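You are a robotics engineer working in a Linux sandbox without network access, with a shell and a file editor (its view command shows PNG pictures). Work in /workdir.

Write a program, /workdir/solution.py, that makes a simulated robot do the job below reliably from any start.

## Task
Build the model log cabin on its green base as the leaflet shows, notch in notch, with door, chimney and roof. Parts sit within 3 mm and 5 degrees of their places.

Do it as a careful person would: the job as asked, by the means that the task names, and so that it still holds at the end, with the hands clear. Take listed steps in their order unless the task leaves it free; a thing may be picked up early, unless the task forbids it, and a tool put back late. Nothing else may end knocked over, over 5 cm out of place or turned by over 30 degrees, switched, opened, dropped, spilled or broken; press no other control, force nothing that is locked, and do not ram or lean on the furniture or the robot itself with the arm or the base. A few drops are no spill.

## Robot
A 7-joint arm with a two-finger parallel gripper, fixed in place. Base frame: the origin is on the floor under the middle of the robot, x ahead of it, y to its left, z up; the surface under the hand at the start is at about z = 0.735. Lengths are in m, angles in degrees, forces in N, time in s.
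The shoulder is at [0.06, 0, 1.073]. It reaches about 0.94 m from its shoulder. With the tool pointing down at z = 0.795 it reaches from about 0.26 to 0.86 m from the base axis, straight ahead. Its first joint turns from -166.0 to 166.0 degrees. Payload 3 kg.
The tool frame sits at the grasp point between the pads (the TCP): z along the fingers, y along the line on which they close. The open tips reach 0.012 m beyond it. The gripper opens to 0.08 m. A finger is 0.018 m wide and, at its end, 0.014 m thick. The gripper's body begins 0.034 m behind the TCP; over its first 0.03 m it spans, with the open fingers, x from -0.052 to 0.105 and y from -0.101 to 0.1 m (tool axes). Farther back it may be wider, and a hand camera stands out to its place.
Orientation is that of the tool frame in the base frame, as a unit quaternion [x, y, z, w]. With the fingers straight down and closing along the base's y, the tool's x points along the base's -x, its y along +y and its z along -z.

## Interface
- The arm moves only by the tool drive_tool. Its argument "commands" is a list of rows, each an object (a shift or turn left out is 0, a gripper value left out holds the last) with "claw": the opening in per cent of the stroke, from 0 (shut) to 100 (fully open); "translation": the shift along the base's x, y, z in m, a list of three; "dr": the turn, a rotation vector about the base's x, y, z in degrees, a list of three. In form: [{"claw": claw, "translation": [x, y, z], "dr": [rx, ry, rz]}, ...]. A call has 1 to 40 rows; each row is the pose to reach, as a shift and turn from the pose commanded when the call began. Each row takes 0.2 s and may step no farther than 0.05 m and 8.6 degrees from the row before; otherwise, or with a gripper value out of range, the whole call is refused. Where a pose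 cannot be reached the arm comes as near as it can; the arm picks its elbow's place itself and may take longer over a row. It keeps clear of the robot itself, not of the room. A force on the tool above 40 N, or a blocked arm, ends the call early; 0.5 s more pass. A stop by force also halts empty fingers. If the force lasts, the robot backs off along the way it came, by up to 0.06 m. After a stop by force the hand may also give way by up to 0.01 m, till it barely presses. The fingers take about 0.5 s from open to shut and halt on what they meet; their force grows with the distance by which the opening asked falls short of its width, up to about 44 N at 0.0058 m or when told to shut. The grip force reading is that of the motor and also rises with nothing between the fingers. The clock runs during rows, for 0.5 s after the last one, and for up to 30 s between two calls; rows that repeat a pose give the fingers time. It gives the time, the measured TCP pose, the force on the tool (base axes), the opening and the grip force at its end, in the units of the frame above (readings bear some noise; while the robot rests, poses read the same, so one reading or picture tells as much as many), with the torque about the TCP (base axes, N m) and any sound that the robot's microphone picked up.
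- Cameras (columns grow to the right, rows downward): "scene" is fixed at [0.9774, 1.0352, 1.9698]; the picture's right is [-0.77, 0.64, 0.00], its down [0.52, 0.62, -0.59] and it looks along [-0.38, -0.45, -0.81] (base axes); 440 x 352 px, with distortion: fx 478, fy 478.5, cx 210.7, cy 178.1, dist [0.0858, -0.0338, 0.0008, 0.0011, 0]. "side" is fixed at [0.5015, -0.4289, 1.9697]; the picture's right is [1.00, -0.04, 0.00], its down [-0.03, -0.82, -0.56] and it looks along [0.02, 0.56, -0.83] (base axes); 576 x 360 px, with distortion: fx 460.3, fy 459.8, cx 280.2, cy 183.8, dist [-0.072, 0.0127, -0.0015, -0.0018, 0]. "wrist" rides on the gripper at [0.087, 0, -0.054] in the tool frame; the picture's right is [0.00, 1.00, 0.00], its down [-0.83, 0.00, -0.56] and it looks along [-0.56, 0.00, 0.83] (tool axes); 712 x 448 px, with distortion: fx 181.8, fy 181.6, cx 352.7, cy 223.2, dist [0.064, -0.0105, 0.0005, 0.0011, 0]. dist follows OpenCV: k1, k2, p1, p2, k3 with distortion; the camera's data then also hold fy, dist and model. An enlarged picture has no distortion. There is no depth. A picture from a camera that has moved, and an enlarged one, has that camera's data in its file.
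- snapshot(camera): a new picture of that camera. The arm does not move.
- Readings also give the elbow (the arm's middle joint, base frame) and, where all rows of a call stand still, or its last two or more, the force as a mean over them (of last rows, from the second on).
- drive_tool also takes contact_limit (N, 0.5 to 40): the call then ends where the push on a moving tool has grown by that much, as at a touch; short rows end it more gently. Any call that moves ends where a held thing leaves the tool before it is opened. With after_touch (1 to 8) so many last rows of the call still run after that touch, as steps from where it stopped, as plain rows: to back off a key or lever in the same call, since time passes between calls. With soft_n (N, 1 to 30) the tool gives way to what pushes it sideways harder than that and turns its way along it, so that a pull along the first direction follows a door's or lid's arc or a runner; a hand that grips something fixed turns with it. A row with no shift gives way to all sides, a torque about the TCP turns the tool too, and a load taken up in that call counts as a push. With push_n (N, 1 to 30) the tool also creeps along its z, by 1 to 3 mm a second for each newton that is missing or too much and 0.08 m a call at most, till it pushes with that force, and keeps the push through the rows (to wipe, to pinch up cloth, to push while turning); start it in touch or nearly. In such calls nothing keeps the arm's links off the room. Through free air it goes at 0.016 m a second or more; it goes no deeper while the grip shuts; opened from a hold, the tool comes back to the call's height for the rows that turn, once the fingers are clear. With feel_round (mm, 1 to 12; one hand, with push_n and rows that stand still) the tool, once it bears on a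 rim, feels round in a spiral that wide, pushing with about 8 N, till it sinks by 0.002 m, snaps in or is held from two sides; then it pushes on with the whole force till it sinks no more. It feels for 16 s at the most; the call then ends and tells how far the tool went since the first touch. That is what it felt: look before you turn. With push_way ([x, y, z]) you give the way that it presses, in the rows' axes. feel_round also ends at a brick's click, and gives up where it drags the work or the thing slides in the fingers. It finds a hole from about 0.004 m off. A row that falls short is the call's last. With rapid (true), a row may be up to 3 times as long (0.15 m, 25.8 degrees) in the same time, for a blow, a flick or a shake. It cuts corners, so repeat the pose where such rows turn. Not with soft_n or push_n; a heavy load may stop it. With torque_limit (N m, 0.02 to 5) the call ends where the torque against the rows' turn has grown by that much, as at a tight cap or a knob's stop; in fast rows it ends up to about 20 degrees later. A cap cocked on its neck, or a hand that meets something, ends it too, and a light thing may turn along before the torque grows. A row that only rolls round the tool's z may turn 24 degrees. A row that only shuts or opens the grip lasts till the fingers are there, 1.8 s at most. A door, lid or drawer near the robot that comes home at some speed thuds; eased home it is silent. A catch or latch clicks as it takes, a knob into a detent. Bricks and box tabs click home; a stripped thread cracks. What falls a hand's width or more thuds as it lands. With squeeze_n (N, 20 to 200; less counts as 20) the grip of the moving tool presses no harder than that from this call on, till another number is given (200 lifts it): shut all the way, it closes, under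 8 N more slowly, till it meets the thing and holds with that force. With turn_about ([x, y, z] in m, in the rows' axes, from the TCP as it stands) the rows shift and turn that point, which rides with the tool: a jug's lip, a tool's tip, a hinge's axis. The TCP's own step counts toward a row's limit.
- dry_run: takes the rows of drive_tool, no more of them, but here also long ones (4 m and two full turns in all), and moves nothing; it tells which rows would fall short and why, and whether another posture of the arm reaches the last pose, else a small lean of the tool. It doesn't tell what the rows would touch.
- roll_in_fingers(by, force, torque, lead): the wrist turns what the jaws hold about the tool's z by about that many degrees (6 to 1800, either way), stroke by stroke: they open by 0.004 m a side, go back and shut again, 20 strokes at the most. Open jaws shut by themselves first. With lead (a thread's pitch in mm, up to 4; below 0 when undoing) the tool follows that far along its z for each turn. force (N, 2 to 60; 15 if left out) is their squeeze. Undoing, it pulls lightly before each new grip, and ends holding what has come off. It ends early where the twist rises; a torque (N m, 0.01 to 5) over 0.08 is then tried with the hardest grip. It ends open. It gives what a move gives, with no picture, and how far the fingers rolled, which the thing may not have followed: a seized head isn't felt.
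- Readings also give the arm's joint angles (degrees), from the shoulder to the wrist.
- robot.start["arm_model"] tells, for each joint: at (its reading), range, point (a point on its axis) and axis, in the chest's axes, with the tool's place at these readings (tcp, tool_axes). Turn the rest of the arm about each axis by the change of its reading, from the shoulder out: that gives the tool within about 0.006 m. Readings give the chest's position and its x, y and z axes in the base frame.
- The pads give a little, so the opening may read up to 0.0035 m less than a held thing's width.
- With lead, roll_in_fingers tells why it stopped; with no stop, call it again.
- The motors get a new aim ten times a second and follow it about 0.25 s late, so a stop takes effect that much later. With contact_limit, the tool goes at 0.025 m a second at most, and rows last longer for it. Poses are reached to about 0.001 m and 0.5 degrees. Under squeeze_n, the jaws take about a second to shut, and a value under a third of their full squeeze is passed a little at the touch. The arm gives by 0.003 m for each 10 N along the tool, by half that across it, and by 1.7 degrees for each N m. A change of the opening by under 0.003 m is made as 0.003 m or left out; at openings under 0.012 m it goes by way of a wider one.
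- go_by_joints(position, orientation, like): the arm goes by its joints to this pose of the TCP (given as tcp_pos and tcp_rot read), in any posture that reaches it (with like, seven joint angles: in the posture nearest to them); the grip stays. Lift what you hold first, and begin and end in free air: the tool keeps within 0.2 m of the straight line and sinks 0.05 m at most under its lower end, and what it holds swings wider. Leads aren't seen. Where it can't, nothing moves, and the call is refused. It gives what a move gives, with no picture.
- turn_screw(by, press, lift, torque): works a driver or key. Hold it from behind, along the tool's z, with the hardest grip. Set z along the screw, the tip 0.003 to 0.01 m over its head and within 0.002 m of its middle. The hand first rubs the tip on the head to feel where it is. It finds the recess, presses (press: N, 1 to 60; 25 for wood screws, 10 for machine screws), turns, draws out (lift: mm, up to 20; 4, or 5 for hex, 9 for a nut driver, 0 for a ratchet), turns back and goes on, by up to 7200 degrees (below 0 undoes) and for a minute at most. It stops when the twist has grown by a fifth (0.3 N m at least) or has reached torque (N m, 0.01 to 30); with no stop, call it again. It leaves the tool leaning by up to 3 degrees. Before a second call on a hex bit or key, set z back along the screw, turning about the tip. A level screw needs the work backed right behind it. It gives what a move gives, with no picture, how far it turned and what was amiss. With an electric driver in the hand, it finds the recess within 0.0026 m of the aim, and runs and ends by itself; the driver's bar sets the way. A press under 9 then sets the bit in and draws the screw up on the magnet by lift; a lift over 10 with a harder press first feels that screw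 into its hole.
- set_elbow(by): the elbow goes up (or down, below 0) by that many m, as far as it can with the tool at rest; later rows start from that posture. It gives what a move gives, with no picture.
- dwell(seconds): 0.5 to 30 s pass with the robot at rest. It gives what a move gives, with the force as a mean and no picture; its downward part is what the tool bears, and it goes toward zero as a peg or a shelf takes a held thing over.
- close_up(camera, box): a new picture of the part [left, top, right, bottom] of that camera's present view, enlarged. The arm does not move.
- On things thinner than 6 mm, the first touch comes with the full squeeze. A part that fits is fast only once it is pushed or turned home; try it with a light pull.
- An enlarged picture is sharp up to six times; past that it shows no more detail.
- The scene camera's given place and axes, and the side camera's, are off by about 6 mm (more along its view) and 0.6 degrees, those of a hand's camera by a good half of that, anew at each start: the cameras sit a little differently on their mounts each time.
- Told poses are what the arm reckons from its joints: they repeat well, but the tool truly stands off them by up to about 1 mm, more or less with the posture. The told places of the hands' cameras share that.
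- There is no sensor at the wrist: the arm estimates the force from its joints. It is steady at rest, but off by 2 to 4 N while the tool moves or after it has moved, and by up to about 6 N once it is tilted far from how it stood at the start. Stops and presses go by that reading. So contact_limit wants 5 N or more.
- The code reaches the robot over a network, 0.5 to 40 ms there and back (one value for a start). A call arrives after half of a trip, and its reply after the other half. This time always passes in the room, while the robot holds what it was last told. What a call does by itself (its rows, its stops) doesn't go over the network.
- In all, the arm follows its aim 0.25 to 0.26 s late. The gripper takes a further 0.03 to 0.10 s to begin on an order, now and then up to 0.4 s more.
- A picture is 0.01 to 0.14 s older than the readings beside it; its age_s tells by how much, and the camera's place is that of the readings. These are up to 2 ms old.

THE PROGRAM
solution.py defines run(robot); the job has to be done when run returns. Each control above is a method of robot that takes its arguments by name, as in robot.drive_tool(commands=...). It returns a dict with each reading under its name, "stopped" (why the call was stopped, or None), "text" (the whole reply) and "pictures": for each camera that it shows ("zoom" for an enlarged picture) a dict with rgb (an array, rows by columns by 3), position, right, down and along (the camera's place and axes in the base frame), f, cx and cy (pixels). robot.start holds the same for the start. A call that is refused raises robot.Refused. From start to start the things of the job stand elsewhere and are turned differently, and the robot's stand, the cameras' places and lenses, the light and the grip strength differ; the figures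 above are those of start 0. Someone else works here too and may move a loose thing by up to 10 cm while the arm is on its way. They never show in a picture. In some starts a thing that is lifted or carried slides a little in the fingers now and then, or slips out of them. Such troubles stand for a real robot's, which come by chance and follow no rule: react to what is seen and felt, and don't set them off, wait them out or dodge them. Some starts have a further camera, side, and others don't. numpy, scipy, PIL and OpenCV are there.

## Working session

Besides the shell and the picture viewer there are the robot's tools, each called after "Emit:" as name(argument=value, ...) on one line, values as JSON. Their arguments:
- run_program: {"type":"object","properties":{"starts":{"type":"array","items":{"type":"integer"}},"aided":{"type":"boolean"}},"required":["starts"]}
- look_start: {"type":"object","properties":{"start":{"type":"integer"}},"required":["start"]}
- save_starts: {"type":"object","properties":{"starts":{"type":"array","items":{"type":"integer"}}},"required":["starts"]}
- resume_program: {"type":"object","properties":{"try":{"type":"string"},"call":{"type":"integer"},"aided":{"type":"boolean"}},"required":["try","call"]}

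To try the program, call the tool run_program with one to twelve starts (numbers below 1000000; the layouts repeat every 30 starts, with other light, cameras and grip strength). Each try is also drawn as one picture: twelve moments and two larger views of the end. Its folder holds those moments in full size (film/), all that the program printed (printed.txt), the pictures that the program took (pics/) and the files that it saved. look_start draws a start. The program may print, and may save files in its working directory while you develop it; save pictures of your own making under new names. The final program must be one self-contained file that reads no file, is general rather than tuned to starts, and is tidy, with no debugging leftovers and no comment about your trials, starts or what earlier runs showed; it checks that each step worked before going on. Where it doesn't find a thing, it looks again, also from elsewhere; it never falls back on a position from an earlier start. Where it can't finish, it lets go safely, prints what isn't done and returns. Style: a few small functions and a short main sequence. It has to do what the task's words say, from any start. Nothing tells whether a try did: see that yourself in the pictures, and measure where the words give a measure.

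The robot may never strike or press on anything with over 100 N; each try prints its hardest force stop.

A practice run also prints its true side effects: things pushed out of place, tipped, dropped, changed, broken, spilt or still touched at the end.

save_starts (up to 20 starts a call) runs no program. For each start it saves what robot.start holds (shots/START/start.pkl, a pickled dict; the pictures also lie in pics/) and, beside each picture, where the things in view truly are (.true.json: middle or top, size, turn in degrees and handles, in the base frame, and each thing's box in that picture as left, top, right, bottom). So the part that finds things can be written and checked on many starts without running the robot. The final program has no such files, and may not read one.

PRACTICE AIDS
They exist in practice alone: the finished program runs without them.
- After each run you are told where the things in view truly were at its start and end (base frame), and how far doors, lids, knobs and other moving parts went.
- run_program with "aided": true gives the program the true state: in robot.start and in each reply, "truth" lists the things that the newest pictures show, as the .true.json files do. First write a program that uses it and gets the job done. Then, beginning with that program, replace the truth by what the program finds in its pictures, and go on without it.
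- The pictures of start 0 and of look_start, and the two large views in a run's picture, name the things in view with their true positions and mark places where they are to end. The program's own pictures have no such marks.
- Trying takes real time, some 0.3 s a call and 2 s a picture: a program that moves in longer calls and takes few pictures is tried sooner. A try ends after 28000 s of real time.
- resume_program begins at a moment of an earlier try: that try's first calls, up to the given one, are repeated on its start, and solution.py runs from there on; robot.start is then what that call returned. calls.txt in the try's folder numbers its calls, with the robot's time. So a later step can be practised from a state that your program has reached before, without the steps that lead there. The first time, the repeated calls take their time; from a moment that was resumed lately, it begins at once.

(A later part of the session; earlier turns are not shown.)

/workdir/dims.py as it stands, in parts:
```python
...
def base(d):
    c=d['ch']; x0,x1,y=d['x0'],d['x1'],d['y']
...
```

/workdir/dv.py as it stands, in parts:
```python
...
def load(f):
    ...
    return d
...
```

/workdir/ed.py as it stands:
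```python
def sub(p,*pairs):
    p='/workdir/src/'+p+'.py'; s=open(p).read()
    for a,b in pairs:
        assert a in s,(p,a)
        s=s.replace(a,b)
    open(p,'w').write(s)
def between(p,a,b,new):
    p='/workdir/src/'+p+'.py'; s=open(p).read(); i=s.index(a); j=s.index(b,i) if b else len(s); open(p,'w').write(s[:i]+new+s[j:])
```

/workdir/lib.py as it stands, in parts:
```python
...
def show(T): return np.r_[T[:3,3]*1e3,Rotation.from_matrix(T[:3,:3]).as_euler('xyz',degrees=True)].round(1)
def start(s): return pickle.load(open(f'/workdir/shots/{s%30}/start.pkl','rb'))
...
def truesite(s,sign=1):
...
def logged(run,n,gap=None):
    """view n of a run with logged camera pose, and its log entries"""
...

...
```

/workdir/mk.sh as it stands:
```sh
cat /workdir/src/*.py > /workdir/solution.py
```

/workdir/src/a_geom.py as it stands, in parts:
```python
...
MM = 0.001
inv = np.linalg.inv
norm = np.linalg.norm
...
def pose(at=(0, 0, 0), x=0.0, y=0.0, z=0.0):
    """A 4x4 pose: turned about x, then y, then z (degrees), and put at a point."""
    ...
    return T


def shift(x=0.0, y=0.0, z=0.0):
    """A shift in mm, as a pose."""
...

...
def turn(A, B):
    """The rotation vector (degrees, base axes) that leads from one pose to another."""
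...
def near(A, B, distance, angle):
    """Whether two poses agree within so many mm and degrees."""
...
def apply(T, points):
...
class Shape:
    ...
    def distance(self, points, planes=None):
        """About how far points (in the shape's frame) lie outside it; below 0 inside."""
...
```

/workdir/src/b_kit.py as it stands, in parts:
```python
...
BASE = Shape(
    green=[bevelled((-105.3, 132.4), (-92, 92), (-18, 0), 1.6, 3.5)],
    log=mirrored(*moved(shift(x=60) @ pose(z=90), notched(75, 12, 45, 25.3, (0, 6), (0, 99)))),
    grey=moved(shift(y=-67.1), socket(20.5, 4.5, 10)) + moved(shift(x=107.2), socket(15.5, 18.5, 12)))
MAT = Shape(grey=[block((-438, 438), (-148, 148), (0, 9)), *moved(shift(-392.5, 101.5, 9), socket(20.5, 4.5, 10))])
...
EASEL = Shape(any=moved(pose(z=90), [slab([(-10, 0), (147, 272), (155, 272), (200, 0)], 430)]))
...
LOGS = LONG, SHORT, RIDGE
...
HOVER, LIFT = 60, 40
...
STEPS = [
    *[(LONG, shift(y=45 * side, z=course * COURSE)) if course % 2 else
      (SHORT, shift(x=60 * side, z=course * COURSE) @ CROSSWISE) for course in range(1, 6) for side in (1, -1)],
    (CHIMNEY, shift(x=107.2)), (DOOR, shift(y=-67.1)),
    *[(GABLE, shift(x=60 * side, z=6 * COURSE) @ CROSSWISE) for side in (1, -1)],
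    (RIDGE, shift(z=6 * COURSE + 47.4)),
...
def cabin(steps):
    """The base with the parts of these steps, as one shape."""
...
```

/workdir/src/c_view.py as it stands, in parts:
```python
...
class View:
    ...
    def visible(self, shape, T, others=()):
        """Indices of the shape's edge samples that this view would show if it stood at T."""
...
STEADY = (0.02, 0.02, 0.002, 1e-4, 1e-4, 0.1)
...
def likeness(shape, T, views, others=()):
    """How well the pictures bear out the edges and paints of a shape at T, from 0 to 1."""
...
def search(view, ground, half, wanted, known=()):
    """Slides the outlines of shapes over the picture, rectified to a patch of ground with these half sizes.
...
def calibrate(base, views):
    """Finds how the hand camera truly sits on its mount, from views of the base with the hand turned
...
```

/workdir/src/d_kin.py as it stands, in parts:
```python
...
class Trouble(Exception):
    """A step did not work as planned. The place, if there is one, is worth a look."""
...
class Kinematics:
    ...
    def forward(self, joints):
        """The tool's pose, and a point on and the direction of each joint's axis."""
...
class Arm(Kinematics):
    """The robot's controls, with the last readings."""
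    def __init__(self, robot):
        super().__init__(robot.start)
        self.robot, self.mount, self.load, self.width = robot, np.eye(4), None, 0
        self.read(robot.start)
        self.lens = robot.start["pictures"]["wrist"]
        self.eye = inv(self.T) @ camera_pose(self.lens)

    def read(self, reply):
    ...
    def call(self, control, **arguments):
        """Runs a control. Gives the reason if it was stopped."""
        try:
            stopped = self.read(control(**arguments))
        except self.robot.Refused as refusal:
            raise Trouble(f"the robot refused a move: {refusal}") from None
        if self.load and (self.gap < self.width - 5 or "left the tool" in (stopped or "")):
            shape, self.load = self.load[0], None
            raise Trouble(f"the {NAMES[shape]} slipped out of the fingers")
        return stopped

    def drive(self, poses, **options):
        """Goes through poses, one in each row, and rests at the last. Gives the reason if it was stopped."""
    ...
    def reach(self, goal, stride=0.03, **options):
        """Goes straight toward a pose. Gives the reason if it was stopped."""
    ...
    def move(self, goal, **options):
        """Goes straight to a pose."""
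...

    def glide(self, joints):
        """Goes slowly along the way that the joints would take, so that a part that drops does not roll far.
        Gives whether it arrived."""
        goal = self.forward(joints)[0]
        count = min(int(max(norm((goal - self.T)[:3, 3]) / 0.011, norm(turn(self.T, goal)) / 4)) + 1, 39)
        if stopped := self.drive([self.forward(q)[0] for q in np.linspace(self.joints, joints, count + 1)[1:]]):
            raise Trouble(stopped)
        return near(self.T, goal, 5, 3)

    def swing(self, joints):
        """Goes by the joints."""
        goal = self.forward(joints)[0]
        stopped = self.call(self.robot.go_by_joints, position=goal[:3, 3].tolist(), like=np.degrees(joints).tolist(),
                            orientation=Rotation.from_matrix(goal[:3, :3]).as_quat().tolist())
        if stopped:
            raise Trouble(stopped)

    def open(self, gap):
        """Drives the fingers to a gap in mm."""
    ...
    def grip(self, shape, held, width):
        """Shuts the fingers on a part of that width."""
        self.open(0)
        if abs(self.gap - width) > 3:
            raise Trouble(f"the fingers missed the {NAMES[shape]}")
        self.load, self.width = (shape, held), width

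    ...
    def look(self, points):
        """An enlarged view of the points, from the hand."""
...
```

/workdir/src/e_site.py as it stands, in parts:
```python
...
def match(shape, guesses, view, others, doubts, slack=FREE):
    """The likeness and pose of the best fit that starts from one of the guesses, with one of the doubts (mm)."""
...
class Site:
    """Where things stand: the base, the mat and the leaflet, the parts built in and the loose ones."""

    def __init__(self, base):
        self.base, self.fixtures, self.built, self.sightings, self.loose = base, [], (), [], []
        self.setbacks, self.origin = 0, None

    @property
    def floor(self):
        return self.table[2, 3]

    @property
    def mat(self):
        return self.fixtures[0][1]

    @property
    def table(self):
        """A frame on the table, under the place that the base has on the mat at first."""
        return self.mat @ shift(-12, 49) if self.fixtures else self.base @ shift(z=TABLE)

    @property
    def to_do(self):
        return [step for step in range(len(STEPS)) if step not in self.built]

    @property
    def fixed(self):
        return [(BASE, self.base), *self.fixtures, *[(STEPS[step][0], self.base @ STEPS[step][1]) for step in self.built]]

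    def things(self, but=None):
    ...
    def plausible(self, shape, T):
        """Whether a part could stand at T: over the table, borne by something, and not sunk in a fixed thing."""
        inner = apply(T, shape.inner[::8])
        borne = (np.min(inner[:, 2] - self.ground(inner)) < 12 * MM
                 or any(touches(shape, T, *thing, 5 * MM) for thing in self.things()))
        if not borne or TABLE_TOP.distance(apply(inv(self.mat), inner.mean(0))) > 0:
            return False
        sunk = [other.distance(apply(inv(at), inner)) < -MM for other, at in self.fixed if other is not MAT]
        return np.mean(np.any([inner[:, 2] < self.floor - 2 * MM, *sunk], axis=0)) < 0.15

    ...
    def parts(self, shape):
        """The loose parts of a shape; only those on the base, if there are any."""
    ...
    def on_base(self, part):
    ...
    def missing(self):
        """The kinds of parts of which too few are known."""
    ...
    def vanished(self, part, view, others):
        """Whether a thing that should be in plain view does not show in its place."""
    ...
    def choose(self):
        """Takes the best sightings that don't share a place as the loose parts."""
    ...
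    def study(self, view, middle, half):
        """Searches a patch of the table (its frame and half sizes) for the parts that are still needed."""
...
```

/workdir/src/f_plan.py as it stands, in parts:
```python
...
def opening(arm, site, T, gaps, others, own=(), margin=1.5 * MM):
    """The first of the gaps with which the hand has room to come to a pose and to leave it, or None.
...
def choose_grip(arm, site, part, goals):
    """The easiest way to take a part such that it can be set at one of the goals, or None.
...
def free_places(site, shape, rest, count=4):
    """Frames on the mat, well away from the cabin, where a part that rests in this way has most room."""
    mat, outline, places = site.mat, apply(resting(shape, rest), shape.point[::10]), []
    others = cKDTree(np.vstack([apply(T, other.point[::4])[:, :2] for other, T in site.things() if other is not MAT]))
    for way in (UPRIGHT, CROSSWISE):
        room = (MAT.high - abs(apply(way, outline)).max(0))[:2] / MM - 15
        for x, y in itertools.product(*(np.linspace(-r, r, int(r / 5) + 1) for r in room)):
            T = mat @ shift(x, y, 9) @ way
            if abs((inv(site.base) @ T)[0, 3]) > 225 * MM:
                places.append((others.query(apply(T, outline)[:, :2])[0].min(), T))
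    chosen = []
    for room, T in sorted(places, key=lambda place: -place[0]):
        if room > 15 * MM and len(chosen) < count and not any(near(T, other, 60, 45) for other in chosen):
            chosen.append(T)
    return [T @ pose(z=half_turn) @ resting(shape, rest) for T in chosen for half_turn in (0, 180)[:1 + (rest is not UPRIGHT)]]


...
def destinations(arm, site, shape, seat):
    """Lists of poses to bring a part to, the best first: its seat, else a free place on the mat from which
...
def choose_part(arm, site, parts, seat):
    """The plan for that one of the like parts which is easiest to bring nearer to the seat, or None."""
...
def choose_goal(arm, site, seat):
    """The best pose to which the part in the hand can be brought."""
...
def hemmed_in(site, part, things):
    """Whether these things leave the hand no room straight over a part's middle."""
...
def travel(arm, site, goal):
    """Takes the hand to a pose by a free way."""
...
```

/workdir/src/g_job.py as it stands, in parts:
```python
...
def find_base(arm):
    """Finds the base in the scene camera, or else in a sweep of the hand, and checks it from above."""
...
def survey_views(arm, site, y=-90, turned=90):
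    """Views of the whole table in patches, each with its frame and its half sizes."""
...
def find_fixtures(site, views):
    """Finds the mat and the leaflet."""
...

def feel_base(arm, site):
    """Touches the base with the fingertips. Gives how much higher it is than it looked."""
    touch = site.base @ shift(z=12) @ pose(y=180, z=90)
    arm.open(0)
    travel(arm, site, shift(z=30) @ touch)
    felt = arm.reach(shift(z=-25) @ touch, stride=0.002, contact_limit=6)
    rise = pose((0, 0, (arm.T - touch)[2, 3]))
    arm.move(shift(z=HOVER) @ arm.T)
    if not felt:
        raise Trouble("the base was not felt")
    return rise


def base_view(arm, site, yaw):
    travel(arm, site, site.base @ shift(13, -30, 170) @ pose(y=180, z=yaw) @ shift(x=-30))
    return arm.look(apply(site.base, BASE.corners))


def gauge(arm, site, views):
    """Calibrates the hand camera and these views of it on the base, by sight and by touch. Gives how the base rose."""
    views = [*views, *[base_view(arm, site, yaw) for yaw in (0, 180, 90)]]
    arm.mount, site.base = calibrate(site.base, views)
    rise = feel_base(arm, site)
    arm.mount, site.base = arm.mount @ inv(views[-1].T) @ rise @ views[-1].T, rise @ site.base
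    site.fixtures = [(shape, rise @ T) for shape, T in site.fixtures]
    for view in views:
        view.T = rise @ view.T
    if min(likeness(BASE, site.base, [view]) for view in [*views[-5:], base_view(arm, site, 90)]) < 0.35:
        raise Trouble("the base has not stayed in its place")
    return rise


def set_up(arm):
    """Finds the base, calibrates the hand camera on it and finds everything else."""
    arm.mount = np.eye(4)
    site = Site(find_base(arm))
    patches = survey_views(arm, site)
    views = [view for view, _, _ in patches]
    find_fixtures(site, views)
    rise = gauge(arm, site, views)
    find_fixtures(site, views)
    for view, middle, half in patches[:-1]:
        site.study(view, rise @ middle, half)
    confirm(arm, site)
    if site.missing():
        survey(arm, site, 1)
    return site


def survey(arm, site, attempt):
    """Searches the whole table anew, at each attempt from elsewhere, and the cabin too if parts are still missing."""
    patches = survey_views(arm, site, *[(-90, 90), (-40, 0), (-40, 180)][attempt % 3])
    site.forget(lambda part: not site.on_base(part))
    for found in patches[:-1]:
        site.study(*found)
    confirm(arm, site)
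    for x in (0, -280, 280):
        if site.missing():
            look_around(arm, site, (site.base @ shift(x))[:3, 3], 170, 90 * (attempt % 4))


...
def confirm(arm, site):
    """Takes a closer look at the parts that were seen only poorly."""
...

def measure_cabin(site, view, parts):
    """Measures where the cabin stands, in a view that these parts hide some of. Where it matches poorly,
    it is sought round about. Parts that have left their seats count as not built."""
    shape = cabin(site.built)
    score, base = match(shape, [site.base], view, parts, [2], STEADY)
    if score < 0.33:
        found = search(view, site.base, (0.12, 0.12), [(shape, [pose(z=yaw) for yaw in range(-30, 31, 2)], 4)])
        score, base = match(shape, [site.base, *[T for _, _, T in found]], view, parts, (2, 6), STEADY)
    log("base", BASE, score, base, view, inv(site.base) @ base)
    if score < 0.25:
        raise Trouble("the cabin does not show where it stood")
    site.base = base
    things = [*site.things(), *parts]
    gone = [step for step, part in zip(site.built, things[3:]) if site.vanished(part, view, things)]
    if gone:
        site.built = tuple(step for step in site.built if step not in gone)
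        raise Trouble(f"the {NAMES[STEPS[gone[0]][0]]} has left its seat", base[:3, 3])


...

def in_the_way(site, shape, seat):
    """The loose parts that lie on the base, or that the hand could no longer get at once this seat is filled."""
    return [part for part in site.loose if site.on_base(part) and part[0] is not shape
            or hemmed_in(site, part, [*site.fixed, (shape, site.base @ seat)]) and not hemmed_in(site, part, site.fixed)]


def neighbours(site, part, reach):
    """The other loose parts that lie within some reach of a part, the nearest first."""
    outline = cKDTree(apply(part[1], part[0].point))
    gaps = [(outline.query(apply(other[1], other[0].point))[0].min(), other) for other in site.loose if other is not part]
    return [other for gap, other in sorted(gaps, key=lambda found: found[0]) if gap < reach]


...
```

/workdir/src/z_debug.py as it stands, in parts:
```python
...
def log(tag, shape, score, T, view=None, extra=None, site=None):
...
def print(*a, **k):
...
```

```bash
cd /workdir && cat > e1.py <<'E'
from ed import *
sub('d_kin',
('self.robot, self.mount, self.load, self.width = robot, np.eye(4), None, 0','self.robot, self.mount, self.load, self.width, self.empty = robot, np.eye(4), None, 0, 0'),
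('(self.gap < self.width - 5 or "left the tool"','(self.gap < self.empty or "left the tool"'),
('''        """Shuts the fingers on a part of that width."""
        self.open(0)
        if abs(self.gap - width) > 3:
''','''        """Shuts the fingers on a part of that width; on a log only just, so that they don't shoot it off if it slips."""
        self.open(width - 2.5 if shape in LOGS else 0)
        self.empty = width - (1.8 if shape in LOGS else 4)
        if not self.empty < self.gap < width + 3:
'''))
between('d_kin','    def glide(','    def swing(','''    def glide(self, joints):
        """Goes slowly along the way that the joints would take, so that a part that drops does not roll far.
        Gives whether it arrived. It does not set out where the elbow has to change its place."""
        def way(count):
            return [self.forward(q)[0] for q in np.linspace(self.joints, joints, count + 1)]

        rows = sum(max(norm((b - a)[:3, 3]) / 0.011, norm(turn(a, b)) / 4) for a, b in itertools.pairwise(way(20)))
        if rows > 60 or abs(self.joints - joints)[2] > 0.5:
            return False
        if stopped := self.drive(way(min(int(rows) + 1, 39))[1:]):
            raise Trouble(stopped)
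        return near(self.T, self.forward(joints)[0], 5, 3)

''')
sub('e_site',
('''        sunk = [other.distance(apply(inv(at), inner)) < -MM for other, at in self.fixed if other is not MAT]
''','''        sunk = [other.distance(apply(inv(at), inner)) < (-9 if other is EASEL else -1) * MM
                for other, at in self.fixed if other is not MAT]
'''),
('''    @property
    def fixed(self):
        return [(BASE, self.base), *self.fixtures, *[(STEPS[step][0], self.base @ STEPS[step][1]) for step in self.built]]
''','''    @property
    def seated(self):
        return [(STEPS[step][0], self.base @ STEPS[step][1]) for step in self.built]

    @property
    def fixed(self):
        return [(BASE, self.base), *self.fixtures, *self.seated]

    def shift_all(self, by):
        self.base, self.fixtures = by @ self.base, [(shape, by @ T) for shape, T in self.fixtures]
        self.sightings = [(score, (shape, by @ T)) for score, (shape, T) in self.sightings]
        self.choose()
'''))
between('g_job','def feel_base(','def survey(arm','''def base_view(arm, site, yaw):
    travel(arm, site, site.base @ shift(13, -30, 170) @ pose(y=180, z=yaw) @ shift(x=-30))
    return arm.look(apply(site.base, BASE.corners))


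def gauge(arm, site, views):
    """Calibrates the hand camera, and these views of it, on the base."""
    views = [*views, *[base_view(arm, site, yaw) for yaw in (0, 180, 90)]]
    arm.mount, site.base = calibrate(site.base, views)
    if min(likeness(BASE, site.base, [view]) for view in views[-5:]) < 0.35:
        raise Trouble("the base has not stayed in its place")


def feel_table(arm, site):
    """Touches a free spot in front of the mat with the fingertips, and corrects all heights by what is felt."""
    spots = [site.table @ shift(x, -221, 12) @ pose(y=180, z=yaw)
             for x in sorted(range(-400, 401, 20), key=abs) for yaw in (90, -90)]
    touch = next((T for T in spots if opening(arm, site, shift(z=15) @ T, [0], site.things(), margin=14 * MM)), None)
    if touch is None:
        raise Trouble("there is no free spot on the table")
    arm.open(0)
    travel(arm, site, shift(z=30) @ touch)
    felt = arm.reach(shift(z=-25) @ touch, stride=0.002, contact_limit=6)
    rise, eye = pose((0, 0, (arm.T - touch)[2, 3])), arm.T @ arm.eye @ arm.mount
    arm.move(shift(z=HOVER) @ arm.T)
    if not felt:
        raise Trouble("the table was not felt")
    arm.mount = arm.mount @ inv(eye) @ rise @ eye
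    site.shift_all(rise)


def set_up(arm):
    """Finds the base, calibrates the hand camera on it and finds everything else."""
    arm.mount = np.eye(4)
    site = Site(find_base(arm))
    patches = survey_views(arm, site)
    views = [view for view, _, _ in patches]
    find_fixtures(site, views)
    gauge(arm, site, views)
    find_fixtures(site, views)
    for found in patches[:-1]:
        site.study(*found)
    confirm(arm, site)
    if site.missing():
        survey(arm, site, 1)
    feel_table(arm, site)
    return site


''')
sub('g_job',
('''    """Measures where the cabin stands, in a view that these parts hide some of. Where it matches poorly,
    it is sought round about. Parts that have left their seats count as not built."""
    shape = cabin(site.built)
''','''    """Measures where the cabin stands, if these parts and the hand leave enough of it in view. Where it matches
    poorly, it is sought round about. Parts that have left their seats count as not built."""
    shape = cabin(site.built)
    log("seen", BASE, float(len(view.visible(shape, site.base, parts))), site.base)
    if len(view.visible(shape, site.base, parts)) < 400:
        return
'''),
('''    things = [*site.things(), *parts]
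    gone = [step for step, part in zip(site.built, things[3:]) if site.vanished(part, view, things)]
''','''    seated = site.seated
    gone = [step for step, part in zip(site.built, seated)
            if site.vanished(part, view, [(BASE, base), *seated, *site.loose, *parts])]
'''))
between('g_job','def in_the_way(','def neighbours(','''def teeters(site, part):
    """Whether a log lies along the mat's front edge, from where a slight shake would roll it off the table."""
    T = inv(site.mat) @ part[1]
    return part[0] in LOGS and abs(T[1, 3] - MAT.low[1]) < 6 * MM and abs(T[1, 0]) < 0.1


def in_the_way(site, shape, seat):
    """The loose parts that lie on the base or teeter, or that the cabin hems in once this seat is filled."""
    walls = [*site.fixed, (shape, site.base @ seat)]
    return [part for part in site.loose if site.on_base(part) and part[0] is not shape or teeters(site, part)
            or hemmed_in(site, part, walls) and not hemmed_in(site, part, site.fixtures)]


''')
sub('f_plan',
('''        room = (MAT.high - abs(apply(way, outline)).max(0))[:2] / MM - 15
''','''        room = (MAT.high - abs(apply(way, outline)).max(0))[:2] / MM - 15
        room -= 35 * abs(way[:2, 1]) * (shape in LOGS)
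'''))
E
python e1.py && sh mk.sh && python - <<'E'
exec(open('/workdir/lib.py').read())
for run in ['040_start30','040_start41','040_start48']:
    L=pickle.load(open(f'runs/{run}/log.pkl','rb')); SN=pickle.load(open(f'runs/{run}/snaps.pkl','rb'))
    txt={int(l.split('pic')[1]):l for l in open(f'runs/{run}/log.txt') if ' base ' in l and 'pic' in l}
    out=[]
    for n,l in txt.items():
        c=int(l.split()[0][1:]); nb=[s for s in SN if s['calls']<=c][-1]['built']
        v,items,_=logged(run,n,24)
        B=[T for tag,sh,T in items if tag=='base'][0]; P=[(sh,T) for tag,sh,T in items if tag in('load','seated')]
        out.append((nb,len(v.visible(cabin(tuple(range(nb))),B,P)),float(l.split()[2])))
    print(run,sorted(out,key=lambda o:o[1])[:9])
E
```

```text
040_start30 [(16, 465, 0.56), (7, 627, 0.44), (1, 703, 0.66), (0, 910, 0.71), (5, 1015, 0.57), (4, 1085, 0.68), (8, 1106, 0.53), (10, 1117, 0.5), (10, 1125, 0.47)]
040_start41 [(7, 667, 0.48), (1, 792, 0.71), (0, 840, 0.69), (5, 1014, 0.59), (4, 1032, 0.65), (15, 1037, 0.61), (8, 1068, 0.62), (10, 1135, 0.49), (8, 1259, 0.57)]
040_start48 [(10, 289, 0.17), (10, 290, 0.17), (10, 292, 0.17), (10, 294, 0.18), (10, 296, 0.19), (10, 298, 0.2), (7, 718, 0.46), (1, 799, 0.66), (0, 845, 0.71)]
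```

```bash
cd /workdir && cat > e1.py <<'E'
from ed import *
sub('g_job',
('opening(arm, site, shift(z=15) @ T, [0], site.things(), margin=14 * MM)','opening(arm, site, shift(z=12) @ T, [2], site.things(), margin=10 * MM)'),
('''    rise, eye = pose((0, 0, (arm.T - touch)[2, 3])), arm.T @ arm.eye @ arm.mount
''','''    rise = pose((0, 0, (arm.T - touch)[2, 3]))
'''),
('''    arm.mount = arm.mount @ inv(eye) @ rise @ eye
''','''    arm.mount = inv(rise @ arm.eye) @ arm.eye @ arm.mount
'''))
between('g_job','def measure_cabin(','    site.base = base','''def measure_cabin(site, view, parts):
    """Measures where the cabin stands, in a view that these parts hide some of. Where it should show well
    and does not, it is sought round about. Parts that have left their seats count as not built."""
    shape = cabin(site.built)
    score, base = match(shape, [site.base], view, parts, [2], STEADY)
    if score < 0.33 and len(view.visible(shape, base, parts)) > 400:
        found = search(view, site.base, (0.12, 0.12), [(shape, [pose(z=yaw) for yaw in range(-30, 31, 2)], 4)])
        score, base = match(shape, [site.base, *[T for _, _, T in found]], view, parts, (2, 6), STEADY)
        if score < 0.25:
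            raise Trouble("the cabin does not show where it stood")
    log("base", BASE, score, base, view, inv(site.base) @ base)
''')
E
python e1.py && sh mk.sh && cat > t54.py <<'E'
exec(open('lib.py').read())
class R: pass
for s in range(30):
    S=truesite(s); B=S.base; r=R(); r.start=start(s); arm=Arm(r)
    spots = [S.table @ shift(x, -221, 12) @ pose(y=180, z=yaw) for x in sorted(range(-400, 401, 20), key=abs) for yaw in (90, -90)]
    touch = next((T for T in spots if opening(arm, S, shift(z=12) @ T, [2], S.things(), margin=10 * MM)), None)
    print(s, None if touch is None else (show(inv(B)@touch)[[0,5]].round().tolist(), norm(touch[:2,3]).round(2)),end='; ')
E
python t54.py; (timeout 550 python t29.py 14 20 16 0 3 22 25 26 15 > tmp/a.txt &) ; timeout 550 python t29.py 1 2 4 5 6 7 8 9 10 > tmp/b.txt; sleep 20; cat tmp/a.txt tmp/b.txt | cut -c1-130
```

```text
0 ([0.0, -90.0], np.float64(0.46)); 1 ([60.0, -90.0], np.float64(0.45)); 2 ([0.0, -90.0], np.float64(0.41)); 3 ([-100.0, -90.0], np.float64(0.35)); 4 ([-120.0, -90.0], np.float64(0.46)); 5 ([100.0, -90.0], np.float64(0.41)); 6 ([-0.0, -90.0], np.float64(0.41)); 7 ([0.0, -90.0], np.float64(0.36)); 8 ([-60.0, -90.0], np.float64(0.36)); 9 ([0.0, -90.0], np.float64(0.46)); 10 ([-0.0, -90.0], np.float64(0.41)); 11 ([0.0, -90.0], np.float64(0.46)); 12 ([100.0, -90.0], np.float64(0.52)); 13 ([0.0, -90.0], np.float64(0.46)); 14 ([-0.0, -90.0], np.float64(0.43)); 15 ([0.0, -90.0], np.float64(0.41)); 16 ([80.0, -90.0], np.float64(0.48)); 17 ([-160.0, -90.0], np.float64(0.36)); 18 ([0.0, -90.0], np.float64(0.41)); 19 ([0.0, -90.0], np.float64(0.36)); 20 ([0.0, -90.0], np.float64(0.46)); 21 ([-0.0, -90.0], np.float64(0.43)); 22 ([0.0, -90.0], np.float64(0.36)); 23 ([100.0, -90.0], np.float64(0.43)); 24 ([-160.0, -90.0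], np.float64(0.36)); 25 ([100.0, -90.0], np.float64(0.36)); 26 ([0.0, -90.0], np.float64(0.38)); 27 ([0.0, -90.0], np.float64(0.41)); 28 ([-100.0, -90.0], np.float64(0.37)); 29 ([60.0, -90.0], np.float64(0.36)); == 14 27s
  !!! room 0 no grip [ 262.4 -196.6   -6.     0.     0.   178. ]
  room 1 SHORT [ 262.4 -196.6]
  SHORT [241.2 -58.   -6.    0.    0.   -1. ] lean 0 0 w17.3 c3.5 t0   2s
== 20 20s
== 16 16s
== 0 21s
== 3 15s
== 22 17s
  LONG [-330.2  205.1  -15.1  -84.     0.    19. ] lean 6 30 w23.0 c2.4 t60   2s
== 25 16s
== 26 16s
== 15 17s
== 1 19s
  LONG [ -68.5 -226.3  -15.   -88.     0.  -177. ] lean 8 35 w23.0 c1.9 t45   1s
== 2 14s
== 4 19s
== 5 15s
== 6 18s
== 7 15s
== 8 14s
== 9 23s
== 10 20s
```

```bash
cd /workdir && cat > e1.py <<'E'
from ed import *
between('g_job','def teeters(','def neighbours(','''def in_the_way(site, shape, seat):
    """The loose parts that lie on the base, or that the cabin hems in once this seat is filled."""
    walls = [*site.fixed, (shape, site.base @ seat)]
    return [part for part in site.loose if site.on_base(part) and part[0] is not shape
            or hemmed_in(site, part, walls) and not hemmed_in(site, part, site.fixtures)]


''')
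between('f_plan','def choose_part(','def choose_goal(','''def choose_part(arm, site, parts, seat):
    """The plan for that one of the like parts which is easiest to bring nearer to the seat, or None.
    Those by the mat's edges go first, before anything can roll them off."""
    def urgency(part):
        return 10 * min(abs((inv(site.mat) @ part[1])[1, 3]), 0.15)

    for goals in destinations(arm, site, parts[0][0], seat):
        plans = [plan for part in parts if (plan := choose_grip(arm, site, part, goals))]
        if plans:
            return min(plans, key=lambda plan: plan.cost - urgency(plan.part))
    return None


''')
E
python e1.py && sh mk.sh; (timeout 550 python t29.py $(seq 0 14) > tmp/a.txt &) ; timeout 550 python t29.py $(seq 15 29) > tmp/b.txt; sleep 15; cat tmp/a.txt tmp/b.txt | cut -c1-130 | tr -s ' ' | tr '\n' ' ' | sed 's/ == /\n/g' | grep '\['
```

```text
1 16s  LONG [ -68.5 -226.3 -15. -88. 0. -177. ] lean 8 35 w23.0 c1.9 t45 1s
12 19s  PANEL [439.9 -95.5 -16. 0. -5.5 162. ] lean 5 8 w12 c0.6 t21 4s
14 25s  SHORT [251.8 -20.5 -6. 0. 0. 0. ] lean 0 0 w17.3 c3.5 t0 2s
22 19s  LONG [-330.2 205.1 -15.1 -84. 0. 19. ] lean 6 30 w23.0 c2.4 t60 2s
23 16s  LONG [-247.4 120.9 -15. 0. 0. 178. ] lean 0 0 w17.3 c3.5 t0 1s
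```

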